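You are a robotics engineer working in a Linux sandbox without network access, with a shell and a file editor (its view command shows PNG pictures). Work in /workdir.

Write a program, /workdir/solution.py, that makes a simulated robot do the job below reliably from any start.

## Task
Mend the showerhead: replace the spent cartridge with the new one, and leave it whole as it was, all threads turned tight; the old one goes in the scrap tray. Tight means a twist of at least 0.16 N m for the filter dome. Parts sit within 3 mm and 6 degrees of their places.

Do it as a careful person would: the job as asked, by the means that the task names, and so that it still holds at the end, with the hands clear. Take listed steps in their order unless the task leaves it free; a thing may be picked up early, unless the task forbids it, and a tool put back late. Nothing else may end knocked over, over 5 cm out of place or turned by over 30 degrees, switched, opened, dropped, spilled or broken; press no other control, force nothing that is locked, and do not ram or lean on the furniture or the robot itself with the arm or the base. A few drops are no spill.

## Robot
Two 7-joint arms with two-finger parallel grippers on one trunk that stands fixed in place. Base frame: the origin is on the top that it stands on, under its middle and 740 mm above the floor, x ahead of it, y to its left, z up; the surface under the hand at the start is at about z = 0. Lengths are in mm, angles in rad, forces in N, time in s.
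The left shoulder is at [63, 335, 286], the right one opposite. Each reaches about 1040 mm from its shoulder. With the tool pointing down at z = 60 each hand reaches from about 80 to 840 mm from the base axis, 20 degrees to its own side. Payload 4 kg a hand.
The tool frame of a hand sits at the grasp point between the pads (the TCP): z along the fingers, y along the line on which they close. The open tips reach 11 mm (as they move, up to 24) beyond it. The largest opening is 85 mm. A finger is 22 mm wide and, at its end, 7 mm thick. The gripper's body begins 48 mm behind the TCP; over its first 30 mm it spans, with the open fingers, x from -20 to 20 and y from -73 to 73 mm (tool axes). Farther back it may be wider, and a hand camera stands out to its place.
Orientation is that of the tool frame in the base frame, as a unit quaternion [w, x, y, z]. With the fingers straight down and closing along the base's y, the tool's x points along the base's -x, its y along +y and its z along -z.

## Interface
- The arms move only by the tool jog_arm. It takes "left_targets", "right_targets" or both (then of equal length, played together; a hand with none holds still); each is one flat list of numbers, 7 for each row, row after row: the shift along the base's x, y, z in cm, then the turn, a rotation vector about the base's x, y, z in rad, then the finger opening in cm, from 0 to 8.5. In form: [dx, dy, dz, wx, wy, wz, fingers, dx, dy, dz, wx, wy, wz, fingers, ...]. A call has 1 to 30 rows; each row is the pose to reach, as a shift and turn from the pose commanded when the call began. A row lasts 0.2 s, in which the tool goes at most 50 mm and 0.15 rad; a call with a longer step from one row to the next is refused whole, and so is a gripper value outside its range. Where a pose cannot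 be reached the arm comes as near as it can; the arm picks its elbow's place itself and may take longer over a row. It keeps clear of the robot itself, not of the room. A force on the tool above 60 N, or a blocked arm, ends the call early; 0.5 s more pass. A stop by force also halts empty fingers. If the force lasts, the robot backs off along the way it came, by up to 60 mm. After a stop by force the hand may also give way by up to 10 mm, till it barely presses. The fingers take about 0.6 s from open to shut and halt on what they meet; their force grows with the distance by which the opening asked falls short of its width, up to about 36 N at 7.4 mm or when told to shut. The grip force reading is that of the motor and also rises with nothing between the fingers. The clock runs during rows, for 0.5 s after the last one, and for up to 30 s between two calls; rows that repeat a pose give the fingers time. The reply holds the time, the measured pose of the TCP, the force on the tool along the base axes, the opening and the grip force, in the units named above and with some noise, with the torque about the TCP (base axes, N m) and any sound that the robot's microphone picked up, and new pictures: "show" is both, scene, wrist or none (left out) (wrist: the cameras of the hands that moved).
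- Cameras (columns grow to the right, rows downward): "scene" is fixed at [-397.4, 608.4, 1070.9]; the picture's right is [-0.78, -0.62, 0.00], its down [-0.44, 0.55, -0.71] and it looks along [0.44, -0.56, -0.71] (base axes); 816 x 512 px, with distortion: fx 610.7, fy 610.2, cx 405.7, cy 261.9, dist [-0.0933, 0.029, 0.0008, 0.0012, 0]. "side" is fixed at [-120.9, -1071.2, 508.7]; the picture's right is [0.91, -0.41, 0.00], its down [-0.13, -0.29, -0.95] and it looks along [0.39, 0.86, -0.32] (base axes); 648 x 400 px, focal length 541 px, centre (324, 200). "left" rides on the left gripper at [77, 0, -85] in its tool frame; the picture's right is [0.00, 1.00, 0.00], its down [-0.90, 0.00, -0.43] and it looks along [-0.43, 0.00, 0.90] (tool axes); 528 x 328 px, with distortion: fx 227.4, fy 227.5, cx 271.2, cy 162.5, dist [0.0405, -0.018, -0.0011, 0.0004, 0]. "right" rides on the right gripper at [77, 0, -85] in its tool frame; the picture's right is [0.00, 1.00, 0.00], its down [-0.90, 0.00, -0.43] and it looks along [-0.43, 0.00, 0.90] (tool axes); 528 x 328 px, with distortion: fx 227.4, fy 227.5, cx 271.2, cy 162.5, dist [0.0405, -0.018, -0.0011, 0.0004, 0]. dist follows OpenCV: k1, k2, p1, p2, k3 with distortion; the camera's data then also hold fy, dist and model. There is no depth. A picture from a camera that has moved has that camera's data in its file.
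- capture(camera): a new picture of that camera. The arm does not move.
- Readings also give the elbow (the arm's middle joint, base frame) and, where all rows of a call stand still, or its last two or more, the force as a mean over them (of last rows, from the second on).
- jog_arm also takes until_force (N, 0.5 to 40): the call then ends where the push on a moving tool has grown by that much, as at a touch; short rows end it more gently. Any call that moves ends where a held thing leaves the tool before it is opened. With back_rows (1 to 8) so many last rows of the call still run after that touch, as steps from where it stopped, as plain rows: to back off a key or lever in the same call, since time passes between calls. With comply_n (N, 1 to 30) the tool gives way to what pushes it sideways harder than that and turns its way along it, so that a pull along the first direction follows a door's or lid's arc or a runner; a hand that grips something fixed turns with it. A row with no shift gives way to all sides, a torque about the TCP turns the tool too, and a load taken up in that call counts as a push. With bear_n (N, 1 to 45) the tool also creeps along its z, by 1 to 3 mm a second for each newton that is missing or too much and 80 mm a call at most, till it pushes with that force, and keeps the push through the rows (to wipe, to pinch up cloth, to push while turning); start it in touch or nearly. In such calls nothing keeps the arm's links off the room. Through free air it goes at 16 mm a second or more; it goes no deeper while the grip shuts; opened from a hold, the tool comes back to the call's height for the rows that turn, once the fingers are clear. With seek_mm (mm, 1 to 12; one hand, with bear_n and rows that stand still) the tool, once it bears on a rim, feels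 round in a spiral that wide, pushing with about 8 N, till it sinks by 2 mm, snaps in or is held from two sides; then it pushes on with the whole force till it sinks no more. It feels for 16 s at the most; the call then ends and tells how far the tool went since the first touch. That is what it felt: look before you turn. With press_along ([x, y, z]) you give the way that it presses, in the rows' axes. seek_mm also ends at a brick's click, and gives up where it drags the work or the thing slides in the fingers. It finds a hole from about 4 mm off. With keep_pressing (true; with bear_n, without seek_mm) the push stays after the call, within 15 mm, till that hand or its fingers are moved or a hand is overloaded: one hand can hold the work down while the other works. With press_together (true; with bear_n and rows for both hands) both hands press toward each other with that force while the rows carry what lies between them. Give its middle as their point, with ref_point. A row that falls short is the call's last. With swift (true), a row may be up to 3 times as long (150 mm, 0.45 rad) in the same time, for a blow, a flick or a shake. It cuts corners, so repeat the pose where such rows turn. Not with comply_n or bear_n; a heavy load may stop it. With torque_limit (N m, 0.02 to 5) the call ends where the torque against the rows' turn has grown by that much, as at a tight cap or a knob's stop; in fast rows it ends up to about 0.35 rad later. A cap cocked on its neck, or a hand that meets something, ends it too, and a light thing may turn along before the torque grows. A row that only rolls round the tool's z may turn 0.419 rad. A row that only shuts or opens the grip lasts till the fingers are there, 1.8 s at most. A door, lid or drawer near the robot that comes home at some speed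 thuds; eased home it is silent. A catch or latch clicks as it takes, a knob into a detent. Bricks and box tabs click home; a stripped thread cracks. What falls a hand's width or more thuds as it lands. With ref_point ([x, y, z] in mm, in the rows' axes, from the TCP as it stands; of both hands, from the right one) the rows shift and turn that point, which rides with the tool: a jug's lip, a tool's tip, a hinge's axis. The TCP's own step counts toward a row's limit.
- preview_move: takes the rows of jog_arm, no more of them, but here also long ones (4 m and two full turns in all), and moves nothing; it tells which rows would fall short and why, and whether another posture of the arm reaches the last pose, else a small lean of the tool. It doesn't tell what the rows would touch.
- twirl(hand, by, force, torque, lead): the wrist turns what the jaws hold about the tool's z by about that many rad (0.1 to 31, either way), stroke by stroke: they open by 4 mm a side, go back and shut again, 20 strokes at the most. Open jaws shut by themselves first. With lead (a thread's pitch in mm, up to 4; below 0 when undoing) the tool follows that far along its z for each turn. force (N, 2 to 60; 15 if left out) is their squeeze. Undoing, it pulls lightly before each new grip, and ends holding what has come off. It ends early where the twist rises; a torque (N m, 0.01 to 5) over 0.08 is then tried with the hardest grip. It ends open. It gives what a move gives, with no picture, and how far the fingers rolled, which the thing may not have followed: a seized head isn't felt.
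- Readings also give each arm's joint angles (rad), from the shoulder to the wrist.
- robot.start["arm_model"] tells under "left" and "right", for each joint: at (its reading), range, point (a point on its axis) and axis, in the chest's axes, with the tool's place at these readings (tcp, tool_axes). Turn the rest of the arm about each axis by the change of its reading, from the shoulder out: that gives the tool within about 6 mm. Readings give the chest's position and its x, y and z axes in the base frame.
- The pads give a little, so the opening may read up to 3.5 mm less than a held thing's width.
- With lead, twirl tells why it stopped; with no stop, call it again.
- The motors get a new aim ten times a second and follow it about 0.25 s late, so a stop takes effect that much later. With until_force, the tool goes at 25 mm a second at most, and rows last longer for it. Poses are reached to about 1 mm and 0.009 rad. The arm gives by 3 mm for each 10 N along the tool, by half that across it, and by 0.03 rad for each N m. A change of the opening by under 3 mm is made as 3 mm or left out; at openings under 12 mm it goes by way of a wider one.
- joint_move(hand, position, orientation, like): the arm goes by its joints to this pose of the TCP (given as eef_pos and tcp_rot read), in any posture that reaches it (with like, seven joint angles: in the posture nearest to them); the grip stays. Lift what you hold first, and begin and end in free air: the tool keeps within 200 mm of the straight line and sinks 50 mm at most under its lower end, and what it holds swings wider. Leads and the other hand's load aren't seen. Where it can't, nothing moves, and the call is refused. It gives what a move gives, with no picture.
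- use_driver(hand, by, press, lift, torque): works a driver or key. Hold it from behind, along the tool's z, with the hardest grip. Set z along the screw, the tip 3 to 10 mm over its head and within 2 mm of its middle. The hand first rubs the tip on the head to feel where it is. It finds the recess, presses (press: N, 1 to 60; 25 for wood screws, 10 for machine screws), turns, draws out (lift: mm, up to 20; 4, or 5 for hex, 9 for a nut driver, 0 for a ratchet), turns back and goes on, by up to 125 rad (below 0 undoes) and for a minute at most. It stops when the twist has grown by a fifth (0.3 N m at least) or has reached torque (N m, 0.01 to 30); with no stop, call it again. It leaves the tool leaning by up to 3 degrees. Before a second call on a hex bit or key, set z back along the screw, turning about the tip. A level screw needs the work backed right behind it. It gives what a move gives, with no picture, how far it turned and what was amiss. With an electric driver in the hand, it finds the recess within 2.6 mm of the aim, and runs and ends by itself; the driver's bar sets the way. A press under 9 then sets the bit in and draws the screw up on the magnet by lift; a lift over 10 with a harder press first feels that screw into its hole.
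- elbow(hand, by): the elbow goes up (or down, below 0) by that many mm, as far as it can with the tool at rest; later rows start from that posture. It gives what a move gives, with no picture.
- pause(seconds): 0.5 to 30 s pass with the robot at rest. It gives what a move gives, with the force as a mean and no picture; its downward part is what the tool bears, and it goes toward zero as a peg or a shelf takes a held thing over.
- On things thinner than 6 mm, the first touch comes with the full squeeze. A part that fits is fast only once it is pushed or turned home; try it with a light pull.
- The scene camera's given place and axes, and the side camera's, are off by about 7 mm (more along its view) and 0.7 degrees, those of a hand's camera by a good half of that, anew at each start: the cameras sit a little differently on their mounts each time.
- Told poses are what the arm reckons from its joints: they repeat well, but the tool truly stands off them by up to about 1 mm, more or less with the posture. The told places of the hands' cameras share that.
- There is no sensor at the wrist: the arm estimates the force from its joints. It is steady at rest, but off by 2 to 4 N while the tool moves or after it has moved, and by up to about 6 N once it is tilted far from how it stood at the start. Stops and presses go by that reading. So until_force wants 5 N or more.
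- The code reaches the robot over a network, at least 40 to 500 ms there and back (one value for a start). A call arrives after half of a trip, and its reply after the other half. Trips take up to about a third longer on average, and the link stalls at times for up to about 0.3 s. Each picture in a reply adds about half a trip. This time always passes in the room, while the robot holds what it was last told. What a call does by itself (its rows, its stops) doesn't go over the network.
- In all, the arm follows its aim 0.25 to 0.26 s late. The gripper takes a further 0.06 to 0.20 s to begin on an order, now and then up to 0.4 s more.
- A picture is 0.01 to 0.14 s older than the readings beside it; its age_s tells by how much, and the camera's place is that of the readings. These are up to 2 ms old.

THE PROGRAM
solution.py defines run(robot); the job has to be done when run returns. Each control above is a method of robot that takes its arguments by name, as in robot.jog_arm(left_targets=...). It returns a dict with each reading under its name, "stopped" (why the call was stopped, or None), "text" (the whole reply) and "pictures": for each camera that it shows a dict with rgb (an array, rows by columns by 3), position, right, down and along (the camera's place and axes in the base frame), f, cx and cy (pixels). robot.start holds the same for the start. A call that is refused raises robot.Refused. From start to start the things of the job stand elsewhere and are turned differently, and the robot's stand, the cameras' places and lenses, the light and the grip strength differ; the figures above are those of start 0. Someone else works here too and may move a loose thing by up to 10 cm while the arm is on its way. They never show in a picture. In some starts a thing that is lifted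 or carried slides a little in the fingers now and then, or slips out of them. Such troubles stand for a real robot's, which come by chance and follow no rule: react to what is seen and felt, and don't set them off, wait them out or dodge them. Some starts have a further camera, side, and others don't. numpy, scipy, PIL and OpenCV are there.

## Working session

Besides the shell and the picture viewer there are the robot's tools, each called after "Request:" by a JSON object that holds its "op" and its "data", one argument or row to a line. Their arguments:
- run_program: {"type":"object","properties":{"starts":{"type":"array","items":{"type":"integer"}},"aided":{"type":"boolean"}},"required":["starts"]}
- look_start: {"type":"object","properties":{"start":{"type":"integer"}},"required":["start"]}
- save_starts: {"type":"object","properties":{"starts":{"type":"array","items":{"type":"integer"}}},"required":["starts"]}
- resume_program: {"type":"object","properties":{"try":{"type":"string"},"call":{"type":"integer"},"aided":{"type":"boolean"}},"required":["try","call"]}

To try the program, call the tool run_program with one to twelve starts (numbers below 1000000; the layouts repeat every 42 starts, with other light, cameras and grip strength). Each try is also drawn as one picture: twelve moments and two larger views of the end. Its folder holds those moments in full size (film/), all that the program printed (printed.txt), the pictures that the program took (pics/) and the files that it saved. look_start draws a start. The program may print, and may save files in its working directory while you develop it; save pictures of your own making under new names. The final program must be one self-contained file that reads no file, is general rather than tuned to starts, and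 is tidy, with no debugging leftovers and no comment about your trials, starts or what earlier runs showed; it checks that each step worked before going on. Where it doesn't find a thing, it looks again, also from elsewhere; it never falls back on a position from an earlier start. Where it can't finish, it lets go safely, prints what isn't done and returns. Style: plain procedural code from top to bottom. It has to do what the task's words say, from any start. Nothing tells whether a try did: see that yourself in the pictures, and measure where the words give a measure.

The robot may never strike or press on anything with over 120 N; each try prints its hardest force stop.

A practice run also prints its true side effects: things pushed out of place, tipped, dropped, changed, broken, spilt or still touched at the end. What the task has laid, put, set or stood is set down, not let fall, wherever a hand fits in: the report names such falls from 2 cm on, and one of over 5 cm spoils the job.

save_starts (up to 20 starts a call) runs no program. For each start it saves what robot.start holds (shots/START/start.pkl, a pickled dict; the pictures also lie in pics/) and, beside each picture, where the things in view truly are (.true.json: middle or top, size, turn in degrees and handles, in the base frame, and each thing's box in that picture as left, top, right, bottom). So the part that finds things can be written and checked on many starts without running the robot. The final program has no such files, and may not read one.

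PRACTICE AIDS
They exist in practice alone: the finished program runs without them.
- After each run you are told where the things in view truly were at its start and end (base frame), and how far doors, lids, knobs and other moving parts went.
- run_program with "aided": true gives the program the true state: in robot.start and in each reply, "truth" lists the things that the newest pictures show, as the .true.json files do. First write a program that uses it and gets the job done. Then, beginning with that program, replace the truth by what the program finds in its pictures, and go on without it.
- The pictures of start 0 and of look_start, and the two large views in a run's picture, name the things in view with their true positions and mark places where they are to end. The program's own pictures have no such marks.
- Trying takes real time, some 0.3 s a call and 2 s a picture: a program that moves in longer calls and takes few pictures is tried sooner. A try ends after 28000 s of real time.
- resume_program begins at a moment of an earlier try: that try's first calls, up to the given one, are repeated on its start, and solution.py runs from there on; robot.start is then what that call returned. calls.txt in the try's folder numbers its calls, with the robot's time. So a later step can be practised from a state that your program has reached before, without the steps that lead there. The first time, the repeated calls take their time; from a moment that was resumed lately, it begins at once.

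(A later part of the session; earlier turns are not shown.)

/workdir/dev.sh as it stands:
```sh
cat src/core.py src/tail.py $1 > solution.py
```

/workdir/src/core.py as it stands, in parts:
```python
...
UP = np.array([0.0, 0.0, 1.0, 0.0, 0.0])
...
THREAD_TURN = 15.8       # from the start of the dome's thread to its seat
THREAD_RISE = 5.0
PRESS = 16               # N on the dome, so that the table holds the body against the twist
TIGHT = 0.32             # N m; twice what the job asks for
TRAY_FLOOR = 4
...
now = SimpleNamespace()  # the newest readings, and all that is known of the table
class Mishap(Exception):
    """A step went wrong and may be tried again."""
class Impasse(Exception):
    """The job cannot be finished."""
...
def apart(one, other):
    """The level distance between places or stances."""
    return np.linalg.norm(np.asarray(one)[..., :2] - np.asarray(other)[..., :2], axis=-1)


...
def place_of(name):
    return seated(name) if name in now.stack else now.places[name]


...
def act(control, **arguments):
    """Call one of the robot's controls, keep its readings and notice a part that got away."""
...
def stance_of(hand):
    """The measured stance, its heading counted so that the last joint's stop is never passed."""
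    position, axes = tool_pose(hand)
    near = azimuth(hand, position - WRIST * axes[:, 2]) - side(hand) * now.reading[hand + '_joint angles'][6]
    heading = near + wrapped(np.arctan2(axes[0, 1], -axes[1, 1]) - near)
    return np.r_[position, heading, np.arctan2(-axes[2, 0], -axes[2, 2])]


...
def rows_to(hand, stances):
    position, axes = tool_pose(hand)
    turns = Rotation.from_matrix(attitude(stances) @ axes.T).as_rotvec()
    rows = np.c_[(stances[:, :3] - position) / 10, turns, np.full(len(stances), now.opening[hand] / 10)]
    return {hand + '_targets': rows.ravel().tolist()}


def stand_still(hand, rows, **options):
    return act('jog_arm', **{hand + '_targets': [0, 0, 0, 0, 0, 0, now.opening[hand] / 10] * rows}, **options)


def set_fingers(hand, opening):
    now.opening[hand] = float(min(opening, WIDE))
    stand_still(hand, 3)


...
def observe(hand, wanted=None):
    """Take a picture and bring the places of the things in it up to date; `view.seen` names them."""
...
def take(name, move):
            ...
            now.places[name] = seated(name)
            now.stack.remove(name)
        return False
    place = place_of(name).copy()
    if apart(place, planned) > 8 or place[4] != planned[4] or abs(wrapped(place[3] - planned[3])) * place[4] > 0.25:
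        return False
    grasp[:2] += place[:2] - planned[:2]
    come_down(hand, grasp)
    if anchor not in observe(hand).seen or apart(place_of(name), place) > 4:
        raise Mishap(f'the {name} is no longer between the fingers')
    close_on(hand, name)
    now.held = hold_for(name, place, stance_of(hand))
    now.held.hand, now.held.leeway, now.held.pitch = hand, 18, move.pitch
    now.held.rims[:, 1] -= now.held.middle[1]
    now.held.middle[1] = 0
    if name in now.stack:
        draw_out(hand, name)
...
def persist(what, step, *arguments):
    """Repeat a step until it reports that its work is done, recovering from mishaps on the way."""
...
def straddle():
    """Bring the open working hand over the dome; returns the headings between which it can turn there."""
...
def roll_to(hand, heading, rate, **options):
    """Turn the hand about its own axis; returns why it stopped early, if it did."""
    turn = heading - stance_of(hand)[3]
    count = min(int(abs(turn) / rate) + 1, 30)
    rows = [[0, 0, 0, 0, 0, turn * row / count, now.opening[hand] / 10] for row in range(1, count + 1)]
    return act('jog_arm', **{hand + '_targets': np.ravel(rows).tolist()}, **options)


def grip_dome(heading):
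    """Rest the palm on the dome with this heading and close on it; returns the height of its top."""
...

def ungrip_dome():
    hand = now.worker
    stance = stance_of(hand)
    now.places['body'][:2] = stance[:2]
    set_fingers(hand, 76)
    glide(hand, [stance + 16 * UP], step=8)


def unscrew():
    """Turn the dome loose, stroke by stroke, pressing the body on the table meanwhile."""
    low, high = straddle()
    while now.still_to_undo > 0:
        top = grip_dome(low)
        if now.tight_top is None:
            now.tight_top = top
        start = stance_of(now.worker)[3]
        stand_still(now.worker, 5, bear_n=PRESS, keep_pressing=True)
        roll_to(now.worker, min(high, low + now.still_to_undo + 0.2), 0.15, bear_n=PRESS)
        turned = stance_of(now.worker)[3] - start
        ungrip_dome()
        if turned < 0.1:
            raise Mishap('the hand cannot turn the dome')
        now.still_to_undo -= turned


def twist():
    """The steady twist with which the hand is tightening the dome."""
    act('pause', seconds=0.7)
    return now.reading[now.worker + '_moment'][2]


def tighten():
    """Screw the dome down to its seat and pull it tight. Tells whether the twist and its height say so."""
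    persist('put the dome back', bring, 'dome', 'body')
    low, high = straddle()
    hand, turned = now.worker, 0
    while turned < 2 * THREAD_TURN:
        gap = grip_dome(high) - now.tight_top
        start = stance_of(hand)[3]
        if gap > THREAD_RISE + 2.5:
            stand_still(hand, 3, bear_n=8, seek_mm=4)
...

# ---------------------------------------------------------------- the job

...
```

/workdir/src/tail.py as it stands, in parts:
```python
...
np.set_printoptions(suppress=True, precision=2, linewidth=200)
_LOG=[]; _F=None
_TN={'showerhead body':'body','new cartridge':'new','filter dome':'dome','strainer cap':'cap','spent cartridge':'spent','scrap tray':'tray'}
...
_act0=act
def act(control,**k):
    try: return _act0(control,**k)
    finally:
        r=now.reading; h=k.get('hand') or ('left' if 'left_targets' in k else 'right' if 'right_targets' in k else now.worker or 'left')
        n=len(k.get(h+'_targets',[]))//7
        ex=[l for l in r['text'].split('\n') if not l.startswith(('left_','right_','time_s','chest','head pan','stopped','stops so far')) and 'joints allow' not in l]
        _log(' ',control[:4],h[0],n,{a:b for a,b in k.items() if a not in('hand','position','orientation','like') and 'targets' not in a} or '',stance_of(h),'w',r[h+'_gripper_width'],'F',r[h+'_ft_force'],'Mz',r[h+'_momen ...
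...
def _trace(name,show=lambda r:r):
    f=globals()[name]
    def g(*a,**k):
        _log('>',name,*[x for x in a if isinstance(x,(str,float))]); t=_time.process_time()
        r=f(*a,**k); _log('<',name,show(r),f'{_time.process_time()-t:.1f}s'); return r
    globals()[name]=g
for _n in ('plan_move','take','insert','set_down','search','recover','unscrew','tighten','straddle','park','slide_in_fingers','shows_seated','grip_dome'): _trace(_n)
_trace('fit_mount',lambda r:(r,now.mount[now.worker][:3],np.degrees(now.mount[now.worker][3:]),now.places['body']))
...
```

```bash
cd /workdir && python - <<'E'
s=open('src/core.py').read()
a=s.index("def ungrip_dome():"); b=s.index("# ---------------------------------------------------------------- the job")
s=s[:a]+'''def ungrip_dome():
    """Open the fingers and lift the palm, far enough to take up the give of the pressed arm."""
    hand = now.worker
    now.places['body'][:2] = stance_of(hand)[:2]
    set_fingers(hand, 76)
    act('jog_arm', **rows_to(hand, stance_of(hand) + np.outer([10, 20], UP)))


def unscrew():
    """Turn the dome loose, stroke by stroke, pressing the body on the table meanwhile."""
    low, high = straddle()
    hand, press = now.worker, PRESS
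    while now.still_to_undo > 0:
        top = grip_dome(low)
        if now.tight_top is None:
            now.tight_top = top
        by_height = (THREAD_RISE - (top - now.tight_top)) * 2 * np.pi / THREAD_PITCH
        if by_height > now.still_to_undo + 1:
            now.still_to_undo, press = by_height + 1, press + 8
            if press > 45:
                raise Impasse('the dome does not come loose')
        start = stance_of(hand)[3]
        stand_still(hand, 5, bear_n=press, keep_pressing=True)
        roll_to(hand, min(high, low + now.still_to_undo + 0.2), 0.15, bear_n=press)
        turned = stance_of(hand)[3] - start
        ungrip_dome()
        if turned < 0.1:
            raise Mishap('the hand cannot turn the dome')
        now.still_to_undo -= turned


def twist_after(turn):
    """Press on the gripped dome and turn it on a little; returns the twist that then stays in the hand."""
    hand = now.worker
    roll_to(hand, stance_of(hand)[3] - turn, 0.03, bear_n=PRESS + 4, keep_pressing=True)
    act('pause', seconds=0.7)
    return now.reading[hand + '_moment'][2]


def tighten():
    """Screw the dome down to its seat and pull it tight. Tells whether its height and the twist say so.

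    The body slips on the table at about twice the wanted twist, so the thread cannot be overloaded.
    """
    persist('put the dome back', bring, 'dome', 'body')
    low, high = straddle()
    hand, turned, stopped = now.worker, 0, False
    while turned < THREAD_TURN + 6:
        gap = grip_dome(high) - now.tight_top
        start = stance_of(hand)[3]
        if gap > THREAD_RISE + 2.5:
            stand_still(hand, 3, bear_n=8, seek_mm=4)
        stand_still(hand, 5, bear_n=PRESS, keep_pressing=True)
        if gap < (1.0 if stopped else 0.4):
            slack = twist_after(0)
            if all(twist_after(turn) - slack > TIGHT for turn in (0.12, 0.06)):
                ungrip_dome()
                return True
        stopped = roll_to(hand, low, 0.12, bear_n=PRESS, torque_limit=0.3 if gap < 1.6 else 0.45)
        turned += max(start - stance_of(hand)[3], 1)
        ungrip_dome()
    raise Impasse('the dome does not come tight')


'''+s[b:]
s=s.replace("THREAD_RISE = 5.0\n","THREAD_RISE = 5.0\nTHREAD_PITCH = 2.0\n")
s=s.replace("TIGHT = 0.32             # N m; twice what the job asks for","TIGHT = 0.3              # N m; well over what the job asks for")
s=s.replace("if anchor not in observe(hand).seen or apart(place_of(name), place) > 4:","if anchor not in observe(hand).seen or apart(place_of(name), place) > 7:")
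open('src/core.py','w').write(s)
s=open('src/tail.py').read()
s=s.replace("def act(control,**k):\n","def act(control,**k):\n    if now.reading['time_s']>_LIMIT: raise RuntimeError('dev time limit')\n").replace("_LOG=[]; _F=None","_LOG=[]; _F=None; _LIMIT=1300")
s=s.replace("'grip_dome'): _trace(_n)","'grip_dome','twist_after'): _trace(_n)")
open('src/tail.py','w').write(s)
E
sh dev.sh
```

```text
(no output)
```

Request:
{"op": "run_program", "data": {
  "starts": [42,43,44,45,46,47,48,49,50,51,53,54],
  "aided": true
}}

```text
start 42: the program ran to its end; ended at 541 s after 435 calls; force stops 0; side effects: none; picture: runs/022_start42/film.png
truly, at the start (base frame, mm): showerhead body middle [250.0, -138.0, 31.0], turned -102.0 degrees; new cartridge middle [246.0, -320.0, 33.0], turned 23.0 degrees; filter dome middle [250.0, -138.0, 94.0], turned -102.0 degrees; shower scrap top [83.0, 149.0, 4.0], turned -82.0 degrees; leaflet middle [479.0, -143.0, 133.0], turned -92.0 degrees
truly, at the end (base frame, mm): showerhead body middle [192.0, -38.0, 31.0], turned -105.0 degrees; new cartridge middle [200.0, -251.0, 33.0], turned 25.0 degrees; strainer cap middle [260.0, 30.0, 7.0], turned -102.0 degrees; filter dome middle [81.0, -151.0, 42.0], turned 164.0 degrees; spent cartridge middle [86.0, 146.0, 37.0], turned -116.0 degrees; shower scrap top [83.0, 149.0, 4.0], turned -82.0 degrees
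found no way to put the new on the body
Stopped: could not put the new cartridge in. Not done: put the new cartridge in; put the strainer cap back; screw the dome on tight

start 43: the program ran to its end; ended at 538 s after 342 calls; force stops 0; side effects: none; picture: runs/022_start43/film.png
truly, at the start (base frame, mm): showerhead body middle [234.0, -347.0, 31.0], turned 85.0 degrees; new cartridge middle [216.0, -167.0, 33.0], turned -175.0 degrees; filter dome middle [234.0, -347.0, 94.0], turned 85.0 degrees; shower scrap top [218.0, -569.0, 4.0], turned 100.0 degrees; scrap tray middle [218.0, -569.0, 15.0], turned 100.0 degrees
truly, at the end (base frame, mm): showerhead body middle [227.0, -359.0, 31.0], turned 87.0 degrees; new cartridge middle [216.0, -167.0, 33.0], turned -175.0 degrees; strainer cap middle [240.0, -29.0, 7.0], turned 85.0 degrees; filter dome middle [80.0, -150.0, 42.0], turned -7.0 degrees; shower scrap top [218.0, -569.0, 4.0], turned 100.0 degrees; scrap tray middle [218.0, -569.0, 15.0], turned 100.0 degrees; leaflet middle [-181.0, -356.0, 133.0], turned 101.0 degrees
the body came up with the spent
the body came up with the spent
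the body came up with the spent
the body came up with the spent
the body came up with the spent
the body came up with the spent
the body came up with the spent
the body came up with the spent
the body came up with the spent
the body came up with the spent
the body came up with the spent
the body came up with the spent
the body came up with the spent
the body came up with the spent
the body came up with the spent
the body came up with the spent
Stopped: could not put the spent cartridge in the scrap tray. Not done: put the spent cartridge in the scrap tray; put the new cartridge in; put the strainer cap back; screw the dome on tight

start 44: the program ran to its end; ended at 577 s after 355 calls; force stops 0; side effects: none; picture: runs/022_start44/film.png
truly, at the start (base frame, mm): showerhead body middle [179.0, 33.0, 31.0], turned 106.0 degrees; new cartridge middle [12.0, 208.0, 33.0], turned 86.0 degrees; filter dome middle [179.0, 33.0, 94.0], turned 106.0 degrees; shower scrap top [129.0, -155.0, 4.0], turned 65.0 degrees; scrap tray middle [129.0, -155.0, 15.0], turned 65.0 degrees
truly, at the end (base frame, mm): showerhead body middle [176.0, 31.0, 31.0], turned 106.0 degrees; new cartridge middle [12.0, 208.0, 33.0], turned 86.0 degrees; strainer cap middle [80.0, 130.0, 7.0], turned 106.0 degrees; filter dome middle [180.0, 211.0, 42.0], turned 28.0 degrees; spent cartridge middle [176.0, 31.0, 63.0], turned 106.0 degrees; shower scrap top [129.0, -155.0, 4.0], turned 65.0 degrees
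the body came up with the spent
the body came up with the spent
the body came up with the spent
the body came up with the spent
the body came up with the spent
the body came up with the spent
the body came up with the spent
the body came up with the spent
the body came up with the spent
the body came up with the spent
the body came up with the spent
the body came up with the spent
the body came up with the spent
the body came up with the spent
the body came up with the spent
the body came up with the spent
Stopped: could not put the spent cartridge in the scrap tray. Not done: put the spent cartridge in the scrap tray; put the new cartridge in; put the strainer cap back; screw the dome on tight

start 45: the program ran to its end; ended at 420 s after 229 calls; force stops 0; side effects: none; picture: runs/022_start45/film.png
truly, at the start (base frame, mm): showerhead body middle [120.0, -129.0, 31.0], turned 31.0 degrees; new cartridge middle [152.0, 112.0, 33.0], turned 158.0 degrees; filter dome middle [120.0, -129.0, 94.0], turned 31.0 degrees; shower scrap top [264.0, -329.0, 4.0], turned 132.0 degrees; scrap tray middle [264.0, -329.0, 15.0], turned 132.0 degrees
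truly, at the end (base frame, mm): showerhead body middle [133.0, -133.0, 31.0], turned 19.0 degrees; new cartridge middle [133.0, -133.0, 61.0], turned 159.0 degrees; strainer cap middle [133.0, -132.0, 91.0], turned 31.0 degrees; filter dome middle [280.0, -71.0, 42.0], turned -46.0 degrees; spent cartridge middle [264.0, -330.0, 37.0], turned 46.0 degrees; shower scrap top [264.0, -329.0, 4.0], turned 132.0 degrees
no hand can take the dome where it is
no hand can take the dome where it is
no hand can take the dome where it is
no hand can take the dome where it is
no hand can take the dome where it is
no hand can take the dome where it is
no hand can take the dome where it is
no hand can take the dome where it is
no hand can take the dome where it is
no hand can take the dome where it is
no hand can take the dome where it is
no hand can take the dome where it is
no hand can take the dome where it is
no hand can take the dome where it is
no hand can take the dome where it is
Stopped: could not put the dome back. Not done: screw the dome on tight

start 46: the program ran to its end; ended at 468 s after 342 calls; force stops 0; side effects: none; picture: runs/022_start46/film.png
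truly, at the start (base frame, mm): showerhead body middle [190.0, -30.0, 31.0], turned -89.0 degrees; new cartridge middle [161.0, -217.0, 33.0], turned 180.0 degrees; filter dome middle [190.0, -30.0, 94.0], turned -89.0 degrees; shower scrap top [172.0, 124.0, 4.0], turned -92.0 degrees; leaflet middle [420.0, -61.0, 133.0], turned -108.0 degrees; scrap tray middle [172.0, 124.0, 15.0], turned -92.0 degrees
truly, at the end (base frame, mm): showerhead body middle [194.0, -26.0, 31.0], turned -88.0 degrees; new cartridge middle [161.0, -217.0, 33.0], turned 180.0 degrees; strainer cap middle [401.0, 290.0, 7.0], turned -57.0 degrees; filter dome middle [60.0, -150.0, 42.0], turned 178.0 degrees; spent cartridge middle [195.0, -26.0, 64.0], turned -87.0 degrees; shower scrap top [172.0, 124.0, 4.0], turned -92.0 degrees
the body came up with the spent
the body came up with the spent
the body came up with the spent
the body came up with the spent
the body came up with the spent
the body came up with the spent
the body came up with the spent
the body came up with the spent
the body came up with the spent
the body came up with the spent
the body came up with the spent
the body came up with the spent
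the body came up with the spent
the body came up with the spent
the body came up with the spent
the body came up with the spent
Stopped: could not put the spent cartridge in the scrap tray. Not done: put the spent cartridge in the scrap tray; put the new cartridge in; put the strainer cap back; screw the dome on tight

start 47: the program ran to its end; ended at 403 s after 227 calls; force stops 0; side effects: none; picture: runs/022_start47/film.png
truly, at the start (base frame, mm): showerhead body middle [145.0, -49.0, 31.0], turned -35.0 degrees; new cartridge middle [41.0, -173.0, 33.0], turned 108.0 degrees; filter dome middle [145.0, -49.0, 94.0], turned -35.0 degrees; shower scrap top [77.0, 165.0, 4.0], turned -71.0 degrees; leaflet middle [373.0, -67.0, 133.0], turned -85.0 degrees
truly, at the end (base frame, mm): showerhead body middle [145.0, -43.0, 31.0], turned -34.0 degrees; new cartridge middle [145.0, -43.0, 82.0], turned 153.0 degrees; strainer cap middle [360.0, 270.0, 7.0], turned -35.0 degrees; filter dome middle [180.0, -210.0, 42.0], turned -112.0 degrees; spent cartridge middle [77.0, 163.0, 37.0], turned -50.0 degrees; shower scrap top [77.0, 165.0, 4.0], turned -71.0 degrees
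the new does not sit in its seat
no hand can take the new where it is
no hand can take the new where it is
no hand can take the new where it is
no hand can take the new where it is
no hand can take the new where it is
no hand can take the new where it is
no hand can take the new where it is
no hand can take the new where it is
no hand can take the new where it is
no hand can take the new where it is
no hand can take the new where it is
no hand can take the new where it is
no hand can take the new where it is
no hand can take the new where it is
Stopped: could not put the new cartridge in. Not done: put the new cartridge in; put the strainer cap back; screw the dome on tight

start 48: the program ran to its end; ended at 603 s after 341 calls; force stops 0; side effects: none; picture: runs/022_start48/film.png
truly, at the start (base frame, mm): showerhead body middle [247.0, -112.0, 31.0], turned -73.0 degrees; new cartridge middle [162.0, -258.0, 33.0], turned 161.0 degrees; filter dome middle [247.0, -112.0, 94.0], turned -73.0 degrees; shower scrap top [133.0, 139.0, 4.0], turned -76.0 degrees; leaflet middle [498.0, -230.0, 133.0], turned -101.0 degrees
truly, at the end (base frame, mm): showerhead body middle [247.0, -113.0, 31.0], turned -72.0 degrees; new cartridge middle [162.0, -258.0, 33.0], turned 161.0 degrees; strainer cap middle [319.0, 50.0, 7.0], turned -73.0 degrees; filter dome middle [80.0, -149.0, 42.0], turned -165.0 degrees; spent cartridge middle [248.0, -113.0, 62.0], turned -72.0 degrees; shower scrap top [133.0, 139.0, 4.0], turned -76.0 degrees
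the body came up with the spent
the body came up with the spent
the body came up with the spent
the body came up with the spent
the body came up with the spent
the body came up with the spent
the body came up with the spent
the body came up with the spent
the body came up with the spent
the body came up with the spent
the body came up with the spent
the body came up with the spent
the body came up with the spent
the body came up with the spent
the body came up with the spent
the body came up with the spent
Stopped: could not put the spent cartridge in the scrap tray. Not done: put the spent cartridge in the scrap tray; put the new cartridge in; put the strainer cap back; screw the dome on tight

start 49: the program ran to its end; ended at 503 s after 276 calls; force stops 0; side effects: none; picture: runs/022_start49/film.png
truly, at the start (base frame, mm): showerhead body middle [327.0, 244.0, 31.0], turned -103.0 degrees; new cartridge middle [229.0, 122.0, 33.0], turned 119.0 degrees; filter dome middle [327.0, 244.0, 94.0], turned -103.0 degrees; shower scrap top [292.0, 475.0, 4.0], turned -119.0 degrees; leaflet middle [497.0, 69.0, 133.0], turned -126.0 degrees; scrap tray middle [292.0, 475.0, 15.0], turned -119.0 degrees
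truly, at the end (base frame, mm): showerhead body middle [333.0, 250.0, 31.0], turned -112.0 degrees; new cartridge middle [333.0, 250.0, 61.0], turned 110.0 degrees; filter dome middle [333.0, 250.0, 94.0], turned -9.0 degrees; spent cartridge middle [296.0, 477.0, 37.0], turned -106.0 degrees; shower scrap top [292.0, 476.0, 4.0], turned -119.0 degrees; leaflet middle [497.0, 69.0, 133.0], turned -126.0 degrees
The showerhead is mended.

start 50: the program ran to its end; ended at 490 s after 280 calls; force stops 0; side effects: none; picture: runs/022_start50/film.png
truly, at the start (base frame, mm): showerhead body middle [181.0, -29.0, 31.0], turned -53.0 degrees; new cartridge middle [236.0, -170.0, 33.0], turned -43.0 degrees; filter dome middle [181.0, -29.0, 94.0], turned -53.0 degrees; shower scrap top [251.0, 153.0, 4.0], turned -89.0 degrees; leaflet middle [481.0, -128.0, 133.0], turned -72.0 degrees; scrap tray middle [251.0, 153.0, 15.0], turned -89.0 degrees
truly, at the end (base frame, mm): showerhead body middle [182.0, -27.0, 31.0], turned -53.0 degrees; new cartridge middle [236.0, -170.0, 33.0], turned -43.0 degrees; filter dome middle [79.0, -169.0, 42.0], turned -130.0 degrees; spent cartridge middle [182.0, -27.0, 69.0], turned -52.0 degrees; shower scrap top [251.0, 153.0, 4.0], turned -89.0 degrees
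the body came up with the spent
the body came up with the spent
the body came up with the spent
the body came up with the spent
the body came up with the spent
the body came up with the spent
the body came up with the spent
Stopped: could not put the spent cartridge in the scrap tray. Not done: put the spent cartridge in the scrap tray; put the new cartridge in; put the strainer cap back; screw the dome on tight

start 51: the program ran to its end; ended at 547 s after 334 calls; force stops 2, the hardest at 77 N; side effects: none; picture: runs/022_start51/film.png
truly, at the start (base frame, mm): showerhead body middle [185.0, -236.0, 31.0], turned 70.0 degrees; new cartridge middle [311.0, -303.0, 33.0], turned -154.0 degrees; filter dome middle [185.0, -236.0, 94.0], turned 70.0 degrees; shower scrap top [210.0, -506.0, 4.0], turned 83.0 degrees; scrap tray middle [210.0, -506.0, 15.0], turned 83.0 degrees
truly, at the end (base frame, mm): showerhead body middle [207.0, -516.0, 47.0], turned 10.0 degrees; new cartridge middle [311.0, -303.0, 33.0], turned -154.0 degrees; strainer cap middle [60.0, -151.0, 7.0], turned 56.0 degrees; filter dome middle [200.0, -70.0, 42.0], turned -7.0 degrees; spent cartridge middle [216.0, -517.0, 81.0], turned 10.0 degrees; shower scrap top [205.0, -506.0, 4.0], turned 88.0 degrees; scrap tray middle [205.0, -506.0, 15.0], turned 88.0 degrees; leaflet middle [-131.0, -323.0, 133.0], turned 98.0 degrees
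the body came up with the spent
the body came up with the spent
the body came up with the spent
the body came up with the spent
the body came up with the spent
the body came up with the spent
the body came up with the spent
the body came up with the spent
found no way to put the spent on the tray
the right arm fell short: stopped in row 3 (right hand): the force on the tool passed its limit at 76 N (the readings are from after the stop); the commanded pose is now the measured one
the right arm fell short: stopped in row 2 (right hand): the force on the tool passed its limit at 77 N (the readings are from after the stop); the commanded pose is now the measured one
Stopped: the tray is nowhere to be seen. Not done: put the spent cartridge in the scrap tray; put the new cartridge in; put the strainer cap back; screw the dome on tight

start 53: the program crashed; ended at 12 s after 10 calls; force stops 0; side effects: none; picture: runs/022_start53/film.png
truly, at the start (base frame, mm): showerhead body middle [132.0, 92.0, 31.0], turned 61.0 degrees; new cartridge middle [1.0, 175.0, 33.0], turned -2.0 degrees; filter dome middle [132.0, 92.0, 94.0], turned 61.0 degrees; shower scrap top [133.0, -107.0, 4.0], turned 108.0 degrees; scrap tray middle [133.0, -107.0, 15.0], turned 108.0 degrees
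truly, at the end (base frame, mm): showerhead body middle [132.0, 92.0, 31.0], turned 61.0 degrees; new cartridge middle [1.0, 175.0, 33.0], turned -2.0 degrees; filter dome middle [132.0, 92.0, 94.0], turned 61.0 degrees; shower scrap top [133.0, -107.0, 4.0], turned 108.0 degrees; scrap tray middle [133.0, -107.0, 15.0], turned 108.0 degrees
Stopped: joint_move was refused: it found no way there; nothing moved. Not done: take the dome off; take the strainer cap off; put the spent cartridge in the scrap tray; put the new cartridge in; put the strainer cap back; screw the dome on tight
Traceback (most recent call last):
  File "solution.py", line 1390, in run
    try: _run0(robot)
         ~~~~~^^^^^^^
  File "solution.py", line 1326, in run
    park(hand)
    ~~~~^^^^^^
  File "solution.py", line 1378, in g
    r=f(*a,**k); _log('<',name,show(r),f'{_time.process_time()-t:.1f}s'); return r
  File "solution.py", line 702, in park
    if least_height(stance[None], hand_shape(WIDE), 30)[0] < HIGH:
       ~~~~~~~~~~~~^^^^^^^^^^^^^^^^^^^^^^^^^^^^^^^^^^^^
  File "solution.py", line 642, in least_height
    below = np.where(on_map(now.to_unknown, centres) < reach, np.maximum(below, TALL), below)
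                            ^^^^^^^^^^^^^^
AttributeError: 'types.SimpleNamespace' object has no attribute 'to_unknown'

start 54: the program ran to its end; ended at 374 s after 202 calls; force stops 0; side effects: none; picture: runs/022_start54/film.png
truly, at the start (base frame, mm): showerhead body middle [8.0, -178.0, 31.0], turned -109.0 degrees; new cartridge middle [225.0, -433.0, 33.0], turned 129.0 degrees; filter dome middle [8.0, -178.0, 94.0], turned -109.0 degrees; shower scrap top [179.0, -153.0, 4.0], turned -110.0 degrees; leaflet middle [388.0, -89.0, 133.0], turned -88.0 degrees
truly, at the end (base frame, mm): showerhead body middle [206.0, -279.0, 47.0], turned -91.0 degrees; new cartridge middle [225.0, -433.0, 33.0], turned 129.0 degrees; strainer cap middle [339.0, 290.0, 7.0], turned -4.0 degrees; filter dome middle [180.0, 70.0, 42.0], turned -156.0 degrees; spent cartridge middle [199.0, -276.0, 78.0], turned -93.0 degrees; shower scrap top [207.0, -281.0, 4.0], turned -106.0 degrees
found no way to put the spent on the tray
the left arm fell short: out of reach
the left arm fell short: stopped in row 1 (left hand): the arm was blocked (hand on something outside); the commanded pose is now the measured one
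Stopped: the tray is nowhere to be seen. Not done: put the spent cartridge in the scrap tray; put the new cartridge in; put the strainer cap back; screw the dome on tight
```

```bash
cd /workdir; for s in 43 44 46 48 50 51 54 49 45 47 42; do echo "== $s"; grep -n -A22 '> take spent' runs/022_start$s/log.txt | head -24 | grep -E 'jog_' | tail -6 | cut -c1-200; done
```

```text
== 43
152-[ 242.8]   jog_ r 3  [ 236.5  -349.9    89.4    -0.26    0.3 ] w 40.0 F [3.2, 0.9, 0.5] Mz -0.15 
153-[ 244.2]   jog_ r 3  [ 235.9  -350.6   101.5    -0.26    0.3 ] w 40.0 F [0.7, 0.7, -4.0] Mz -0.08 
154-[ 247.3]   jog_ r 8 {'until_force': 6} [ 236.4  -349.9    89.5    -0.26    0.3 ] w 40.0 F [2.3, -0.4, -1.8] Mz -0.14 stopped in row 8 (right hand): the force on the tool changed by as muc
158-[ 251.3]   jog_ r 3  [ 236.2  -349.8    89.5    -0.26    0.3 ] w 60.0 F [1.8, -0.4, 1.2] Mz -0.01 
159-[ 252.7]   jog_ r 3  [ 236.6  -350.    175.1    -0.26    0.3 ] w 60.0 F [3.6, -1.1, -0.3] Mz -0.09 
164-[ 254.5]   jog_ r 2  [ 234.   -350.6   133.5    -0.26    0.3 ] w 63.2 F [2.7, -0.7, -0.3] Mz -0.02 
== 44
163-[ 266.6]   jog_ r 3  [178.3   37.8   89.9    1.83   0.3 ] w 40.9 F [2.6, 1.1, -0.6] Mz -0.08 
164-[ 268.0]   jog_ r 3  [178.    36.7  101.7    1.83   0.31] w 40.9 F [0.6, -0.1, -4.2] Mz -0.24 
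165-[ 271.2]   jog_ r 7 {'until_force': 6} [178.2   37.8   90.3    1.83   0.3 ] w 40.9 F [1.4, 0.5, -2.9] Mz -0.04 stopped in row 7 (right hand): the force on the tool changed by as muc
169-[ 275.1]   jog_ r 3  [178.7   38.3   90.3    1.83   0.3 ] w 60.7 F [0.9, 0.1, -0.1] Mz -0.02 
170-[ 276.6]   jog_ r 3  [178.3   38.2  170.7    1.83   0.3 ] w 60.7 F [-0.3, -0.7, -1.7] Mz 0.05 
175-[ 278.6]   jog_ r 2  [177.9   36.6  133.8    1.83   0.3 ] w 63.7 F [0.7, -0.2, -0.2] Mz -0.03 
== 46
151-[ 217.5]   jog_ l 3  [192.1  -33.    89.5   -1.31   0.29] w 40.3 F [-2.4, -1.5, -0.2] Mz 0.04 
152-[ 218.7]   jog_ l 3  [193.3  -32.9  101.2   -1.31   0.29] w 40.3 F [-0.3, -1.8, -6.6] Mz -0.1 
153-[ 221.1]   jog_ l 7 {'until_force': 6} [191.9  -32.9   90.    -1.31   0.29] w 40.3 F [0.4, 0.0, -3.1] Mz 0.1 stopped in row 7 (left hand): the force on the tool changed by as much
157-[ 224.5]   jog_ l 3  [191.1  -33.3   89.9   -1.31   0.29] w 60.4 F [0.6, -0.2, -0.3] Mz 0.12 
158-[ 225.7]   jog_ l 3  [191.1  -32.8  175.3   -1.31   0.29] w 60.4 F [0.2, -0.1, -1.9] Mz -0.21 
163-[ 227.0]   jog_ l 2  [191.7  -32.9  133.7   -1.31   0.3 ] w 63.1 F [-2.9, -0.9, -0.6] Mz -0.11 
== 48
151-[ 261.8]   jog_ l 3  [ 249.4  -116.4    89.3    -1.05    0.3 ] w 40.5 F [0.7, 1.8, 0.9] Mz 0.22 
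152-[ 263.5]   jog_ l 3  [ 248.5  -116.7   101.3    -1.05    0.3 ] w 40.5 F [0.6, 1.7, -5.8] Mz 0.09 
153-[ 267.0]   jog_ l 8 {'until_force': 6} [ 250.1  -116.4    89.5    -1.05    0.3 ] w 40.5 F [0.6, 0.6, -1.6] Mz 0.13 stopped in row 8 (left hand): the force on the tool changed by as much
157-[ 271.4]   jog_ l 3  [ 250.1  -116.3    89.5    -1.05    0.3 ] w 60.5 F [0.3, 1.0, 1.5] Mz 0.13 
158-[ 273.1]   jog_ l 3  [ 250.1  -116.1   175.2    -1.05    0.3 ] w 60.5 F [-0.5, 1.3, -1.5] Mz 0.09 
163-[ 275.6]   jog_ l 2  [ 249.7  -116.2   133.5    -1.05    0.3 ] w 63.2 F [0.4, 1.6, 0.1] Mz 0.08 
== 50
151-[ 270.0]   jog_ l 3  [185.6  -33.1   89.8   -0.79   0.3 ] w 40.3 F [-0.6, -2.4, 0.7] Mz 0.22 
152-[ 271.7]   jog_ l 3  [185.8  -32.1  102.1   -0.79   0.29] w 40.3 F [0.6, 0.2, -7.2] Mz 0.05 
153-[ 275.2]   jog_ l 8 {'until_force': 6} [185.3  -32.8   90.6   -0.79   0.3 ] w 40.3 F [0.8, 0.0, -2.7] Mz 0.27 stopped in row 8 (left hand): the force on the tool changed by as much
157-[ 279.4]   jog_ l 3  [185.3  -32.7   90.6   -0.79   0.3 ] w 60.5 F [0.8, 0.3, 0.3] Mz 0.28 
158-[ 280.9]   jog_ l 3  [185.5  -33.1  170.7   -0.78   0.3 ] w 60.5 F [0.3, -0.6, -1.5] Mz 0.1 
163-[ 283.5]   jog_ l 2  [184.   -32.   133.8   -0.79   0.3 ] w 63.7 F [0.9, 0.8, -0.5] Mz 0.44 
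== 51
154-[ 247.9]   jog_ r 3  [ 186.9  -236.5    89.4     0.52    0.29] w 40.8 F [-0.4, -1.4, 0.8] Mz 0.0 
155-[ 249.3]   jog_ r 3  [ 187.   -236.2   101.7     0.52    0.3 ] w 40.8 F [0.9, -1.0, -5.6] Mz -0.07 
156-[ 252.4]   jog_ r 8 {'until_force': 6} [ 187.   -236.7    89.5     0.52    0.29] w 40.8 F [0.3, -1.5, -4.0] Mz 0.13 stopped in row 8 (right hand): the force on the tool changed by as muc
160-[ 256.5]   jog_ r 3  [ 186.9  -236.8    89.5     0.52    0.29] w 60.7 F [0.2, -1.6, -0.5] Mz 0.11 
161-[ 258.0]   jog_ r 3  [ 186.1  -237.    174.3     0.52    0.29] w 60.7 F [0.5, -2.1, -2.2] Mz -0.25 
166-[ 259.9]   jog_ r 2  [ 187.5  -237.2   135.      0.53    0.31] w 63.6 F [0.5, 0.1, 0.2] Mz 0.06 
== 54
161-[ 261.9]   jog_ l 3  [   8.3 -178.7   99.    -2.1   -0. ] w 40.0 F [-2.0, -1.1, -6.2] Mz 0.14 
162-[ 263.7]   jog_ l 3  [   8.4 -178.2  146.    -2.1   -0. ] w 40.0 F [-0.9, -0.2, -4.4] Mz -0.06 
165-[ 266.7]   jog_ l 6  [ 182.6  -149.6   119.     -1.83   -0.  ] w 40.0 F [-1.2, -0.8, -4.5] Mz -0.13 
169-[ 268.3]   jog_ l 1  [ 182.4  -149.6   118.5    -1.83   -0.  ] w 40.0 F [-1.3, -1.0, -4.3] Mz -0.1 
171-[ 270.5]   jog_ l 5  [ 201.8  -273.1   108.8    -1.82   -0.02] w 40.8 F [-1.1, 7.6, 26.8] Mz 0.34 
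173-[ 271.5]   jog_ l 1  [ 204.1  -274.4   109.9    -1.82   -0.02] w 41.2 F [-0.4, 5.1, 27.5] Mz 0.4 
== 49
154-[ 234.3]   jog_ l 8  [292.3  478.6  121.9    0.26   0.31] w 40.3 F [-0.4, 1.8, -1.6] Mz 0.2 
156-[ 237.1]   jog_ l 7 {'until_force': 6} [299.4  476.4   90.1    0.27   0.3 ] w 40.3 F [-0.9, 1.1, -2.0] Mz 0.22 
157-[ 240.2]   jog_ l 12 {'until_force': 6} [299.1  477.8   66.2    0.26   0.31] w 40.3 F [-0.3, 1.4, -0.8] Mz 0.43 stopped in row 12 (left hand): the force on the tool changed by as muc
158-[ 241.8]   jog_ l 3  [299.   477.8   66.1    0.26   0.31] w 57.4 F [-0.3, 1.6, -1.5] Mz 0.43 
159-[ 243.1]   jog_ l 3  [299.8  477.8  112.     0.26   0.31] w 57.4 F [-1.1, 1.7, -1.1] Mz 0.3 
160-[ 244.9]   jog_ l 3  [299.7  477.8  111.5    0.26   0.31] w 85.1 F [-1.1, 1.4, -1.0] Mz 0.33 
== 45
157-[ 249.2]   jog_ l 8  [ 267.5  -329.7   120.5    -1.31   -0.31] w 40.4 F [-0.5, 1.6, 0.7] Mz 0.14 
159-[ 252.1]   jog_ l 7 {'until_force': 6} [ 263.1  -326.1    90.2    -1.31   -0.3 ] w 40.4 F [-0.4, 0.9, 1.6] Mz 0.33 
160-[ 255.6]   jog_ l 12 {'until_force': 6} [ 263.3 -326.8   66.    -1.3   -0.3] w 40.4 F [-0.4, 0.3, 3.1] Mz 0.12 stopped in row 12 (left hand): the force on the tool changed by as muc
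161-[ 257.2]   jog_ l 3  [ 263.3 -326.8   65.9   -1.3   -0.3] w 57.6 F [-0.4, 0.4, 2.5] Mz 0.12 
162-[ 258.6]   jog_ l 3  [ 263.2 -326.8  111.1   -1.3   -0.3] w 57.6 F [-1.0, 1.1, -0.3] Mz -0.02 
163-[ 260.4]   jog_ l 3  [ 263.3 -326.8  110.8   -1.3   -0.3] w 85.2 F [-0.9, 1.2, -0.2] Mz -0.03 
== 47
181-[ 277.7]   jog_ l 8  [ 76.4  164.6  121.7   -1.31   0.29] w 41.1 F [0.3, -1.2, -0.3] Mz 0.15 
183-[ 280.5]   jog_ l 7 {'until_force': 6} [ 77.7  158.6   90.6   -1.31   0.29] w 41.1 F [2.6, -2.0, -1.3] Mz 0.31 
184-[ 283.8]   jog_ l 13 {'until_force': 6} [ 78.2  159.1   66.1   -1.31   0.3 ] w 40.8 F [1.3, -2.3, 0.7] Mz 0.28 stopped in row 12 (left hand): the force on the tool changed by as muc
185-[ 285.5]   jog_ l 3  [ 78.2  159.1   66.1   -1.31   0.3 ] w 56.7 F [1.6, -2.4, 0.3] Mz 0.29 
186-[ 286.9]   jog_ l 3  [ 78.   158.5  111.2   -1.31   0.3 ] w 56.7 F [2.3, -2.2, -0.4] Mz 0.02 
187-[ 288.7]   jog_ l 3  [ 78.1  158.5  111.    -1.31   0.3 ] w 84.9 F [3.2, -2.7, -1.0] Mz 0.08 
== 42
158-[ 215.8]   jog_ l 1  [ 85.8  145.   119.9   -1.31   0.3 ] w 40.7 F [-0.3, 0.4, -0.9] Mz 0.06 
160-[ 218.2]   jog_ l 7 {'until_force': 6} [ 84.4  143.8   89.7   -1.31   0.3 ] w 40.7 F [-0.1, -0.4, -0.8] Mz 0.17 
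161-[ 221.2]   jog_ l 13 {'until_force': 6} [ 85.9  144.2   66.2   -1.31   0.29] w 40.7 F [0.9, 0.6, -0.2] Mz 0.08 stopped in row 12 (left hand): the force on the tool changed by as muc
162-[ 222.6]   jog_ l 3  [ 85.9  144.2   66.2   -1.31   0.29] w 56.6 F [1.1, 0.6, -0.7] Mz 0.07 
163-[ 223.7]   jog_ l 3  [ 86.2  144.8  111.1   -1.31   0.29] w 56.6 F [0.8, 0.9, -1.1] Mz -0.04 
164-[ 225.3]   jog_ l 3  [ 85.8  144.3  110.9   -1.31   0.29] w 85.1 F [0.6, 1.0, -1.2] Mz -0.05 
```

```bash
cd /workdir && for s in 49 45 47; do echo "== $s"; grep -A22 '> insert' runs/022_start$s/log.txt | head -22 | cut -c1-280; done
```

```text
== 49
[ 258.7] > insert
[ 261.0]   jog_ l 6  [332.3  253.   146.5   -0.52   0.  ] w 40.3 F [0.0, 1.1, -0.6] Mz 0.27 
[ 261.0] OBS#28 l body body[331.5, 248.6, 31.0, 0.0, 0.0] err[-0.5, 0.6] tilt0 dome[439.7, 372.4, 41.5, 0.0, 0.0] err[-0.3, 2.4] tilt0 lost  stack [] 0.2s
[ 261.0] > slide_in_fingers
[ 261.0] < slide_in_fingers 0 0.0s
[ 263.1]   jog_ l 4 {'until_force': 6} [331.1  248.3  132.8   -0.53   0.01] w 40.3 F [0.2, 2.6, -1.8] Mz 0.28 
[ 264.3]   jog_ l 2 {'until_force': 6} [330.3  249.1  124.8   -0.52  -0.  ] w 40.3 F [-0.4, 2.4, -1.1] Mz 0.16 
[ 266.7]   jog_ l 15 {'until_force': 6} [331.4  248.5  111.8   -0.52   0.  ] w 40.3 F [-0.5, 2.1, -4.8] Mz 0.27 stopped in row 6 (left hand): the force on the tool changed by as much
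[ 272.4]   jog_ l 3 {'bear_n': 8, 'seek_mm': 5} [330.8  248.    86.1   -0.52   0.  ] w 40.3 F [-1.1, 2.1, 0.5] Mz 0.07 stopped in row 3 (left hand): it sank and bears again, or is held from the left tool went since the first touch: [0.0, -0.2, -23.7]
[ 273.9]   jog_ l 3 {'until_force': 6} [330.9  248.    86.1   -0.52   0.  ] w 40.3 F [-1.1, 2.0, 0.8] Mz 0.06 stopped in row 3 (left hand): the force on the tool changed by as much
[ 275.4]   jog_ l 3  [330.9  248.    86.1   -0.52   0.  ] w 57.4 F [-0.9, 1.8, 0.5] Mz 0.08 
[ 276.8]   jog_ l 3  [331.   247.9  131.2   -0.52   0.  ] w 57.4 F [0.6, 1.6, -0.7] Mz 0.11 
[ 278.5]   jog_ l 3  [331.1  247.7  130.9   -0.52   0.  ] w 85.1 F [0.3, 1.4, -0.5] Mz 0.12 
[ 278.5] OBS#30 l body body[330.6, 248.3, 31.0, 0.0, 0.0] err[-0.4, 0.3] tilt0 dome[439.5, 371.7, 41.5, 0.0, 0.0] err[-0.5, 1.7] tilt0 lost {'new'} stack ['new'] 0.2s
[ 278.5] > shows_seated new
[ 278.5] < shows_seated True 0.0s
[ 278.5] < insert None 0.4s
[ 278.5] > plan_move cap body
[ 278.5] < plan_move namespace(hand='left', grasp=array([560.36, 430.19,  25.  ,  -0.26,   0.  ]), rise=45, pitch=0, goal='body') 0.2s
[ 278.5] > take cap
[ 283.6]   jog_ l 11  [559.8  430.7   71.    -0.26   0.01] w 63.1 F [-0.2, 2.1, -1.5] Mz 0.18 
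[ 283.6] OBS#31 l cap cap[560.7, 430.2, 7.0, 0.0, 0.0] err[-0.3, 0.2] tilt0 lost  stack ['new'] 0.2s
== 45
[ 274.3] > insert
[ 277.2]   jog_ l 8  [ 120.3  -130.3   146.1    -1.31    0.  ] w 40.4 F [0.2, 1.1, -1.5] Mz 0.0 
[ 277.2] OBS#28 l body body[127.3, -130.8, 31.0, 0.0, 0.0] err[0.3, 0.2] tilt0 dome[281.4, -70.3, 41.5, 0.0, 0.0] err[1.4, 0.7] tilt0 lost  stack [] 0.2s
[ 277.2] > slide_in_fingers
[ 277.2] < slide_in_fingers 0 0.0s
[ 279.4]   jog_ l 4 {'until_force': 6} [ 126.6  -130.7   132.7    -1.31    0.01] w 40.4 F [-0.3, -0.2, 0.8] Mz 0.07 
[ 280.8]   jog_ l 3 {'until_force': 6} [ 128.1  -130.8   125.     -1.31    0.01] w 40.4 F [-0.2, 0.3, 0.6] Mz 0.02 
[ 284.7]   jog_ l 15 {'until_force': 6} [ 127.2  -130.7    93.1    -1.31    0.01] w 40.4 F [-0.4, 1.1, -2.0] Mz 0.19 stopped in row 13 (left hand): the force on the tool changed by as muc
[ 303.1]   jog_ l 3 {'bear_n': 8, 'seek_mm': 5} [ 134.1 -133.3   86.    -1.3    0. ] w 40.4 F [4.0, 7.2, 8.3] Mz 0.08  the left tool went since the first touch: [6.8, -2.2, 0.0]
[ 304.6]   jog_ l 3 {'until_force': 6} [ 133.1  -133.9    86.3    -1.3     0.01] w 40.4 F [0.8, 1.7, 1.0] Mz -0.1 stopped in row 3 (left hand): the force on the tool changed by as much
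[ 306.3]   jog_ l 3  [ 131.1  -134.8    86.3    -1.31    0.  ] w 57.6 F [0.0, 0.0, 1.8] Mz -0.13 
[ 307.7]   jog_ l 3  [ 133.6  -134.2   131.1    -1.3     0.01] w 57.6 F [0.9, 2.2, -0.4] Mz -0.07 
[ 309.5]   jog_ l 3  [ 133.7  -134.2   130.8    -1.3     0.01] w 85.2 F [0.7, 1.7, -1.1] Mz -0.07 
[ 309.5] OBS#30 l body body[132.9, -132.5, 31.0, 0.0, 0.0] err[-0.1, 0.5] tilt0 dome[281.0, -70.1, 41.5, 0.0, 0.0] err[1.0, 0.9] tilt0 lost {'new'} stack ['new'] 0.2s
[ 309.5] > shows_seated new
[ 309.5] < shows_seated True 0.0s
[ 309.5] < insert None 0.5s
[ 309.5] > plan_move cap body
[ 309.5] < plan_move namespace(hand='left', grasp=array([281.77,  69.2 ,  25.5 ,  -1.31,   0.  ]), rise=45, pitch=0, goal='body') 0.0s
[ 309.5] > take cap
[ 313.6]   jog_ l 10  [281.4  70.   70.3  -1.3  -0. ] w 63.2 F [-0.4, 0.8, 0.0] Mz -0.1 
[ 313.6] OBS#31 l cap cap[280.5, 68.6, 7.5, 0.0, 0.0] err[0.5, -0.4] tilt0 lost  stack ['new'] 0.1s
== 47
[ 305.2] > insert
[ 307.7]   jog_ l 7  [147.   -37.6  145.6   -1.04  -0.  ] w 40.5 F [1.2, -2.2, 0.6] Mz -0.03 
[ 307.7] OBS#29 l body body[145.3, -42.9, 31.0, 0.0, 0.0] err[0.3, 0.1] tilt0 spent[74.2, 164.6, 37.5, 0.0, 0.0] err[-2.8, 1.6] tilt0 lost  stack [] 0.3s
[ 307.7] > slide_in_fingers
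[ 307.7] < slide_in_fingers 23.0 0.0s
[ 312.3]   jog_ l 14 {'until_force': 6} [144.7  -43.4  107.3   -1.05  -0.  ] w 40.5 F [1.9, -1.6, 5.8] Mz 0.08 
[ 314.5]   jog_ l 3  [144.6  -43.5  106.9   -1.05  -0.  ] w 57.3 F [2.0, -2.3, 1.1] Mz 0.07 
[ 315.9]   jog_ l 3  [145.7  -42.9  150.8   -1.05   0.  ] w 57.3 F [2.4, -2.0, -0.5] Mz 0.04 
[ 317.7]   jog_ l 3  [145.8  -43.   150.5   -1.05   0.  ] w 85.2 F [2.4, -1.9, -0.6] Mz 0.04 
[ 317.7] OBS#31 l body body[-2.4, -2.1, 31.0, 0.0, 0.0] err[-147.4, 40.9] tilt0 spent[72.7, 166.1, 37.5, 0.0, 0.0] err[-4.3, 3.1] tilt0 tray[72.8, 169.2, 15.0, -1.2, 0.0] err[-4.2, 4.2] tilt0 lost {'new'} stack ['new'] 0.3s
[ 317.7] > shows_seated new
[ 317.7] < shows_seated False 0.0s
[ 317.7] PRINT the new does not sit in its seat
[ 317.7] > recover
[ 320.6]   paus l 0 {'seconds': 1.5} [145.8  -43.   150.5   -1.05   0.  ] w 85.2 F [2.4, -2.0, -0.5] Mz 0.03 
[ 322.0]   jog_ l 3  [145.8  -43.   150.5   -1.05   0.  ] w 85.2 F [2.4, -1.9, -0.5] Mz 0.04 
[ 323.0]   jog_ l 1  [145.7  -42.9  170.8   -1.05   0.  ] w 85.2 F [1.1, -1.1, -0.4] Mz 0.02 
[ 323.0] < recover None 0.0s
[ 323.0] > search new
[ 324.6]   jog_ l 3  [144.9  -43.8  259.8   -1.05   0.  ] w 85.2 F [0.0, -3.0, 0.6] Mz -0.01 
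[ 324.6] OBS#32 l new body[145.7, -42.8, 31.0, 0.0, 0.0] err[0.7, 0.2] tilt0 cap[358.9, 275.2, 7.0, 0.0, 0.0] err[-1.1, 5.2] tilt0 new[296.8, -92.2, 20.5, -1.4, 1.6] err[151.8, -49.2] tilt0 spent[73.5, 165.3, 37.5, 0.0, 0.0] err[-3.5, 2.3] tilt0 tray[74.2, 168.5, 15.0, -1.2, 0.0]
[ 324.6] < search None 0.4s
```

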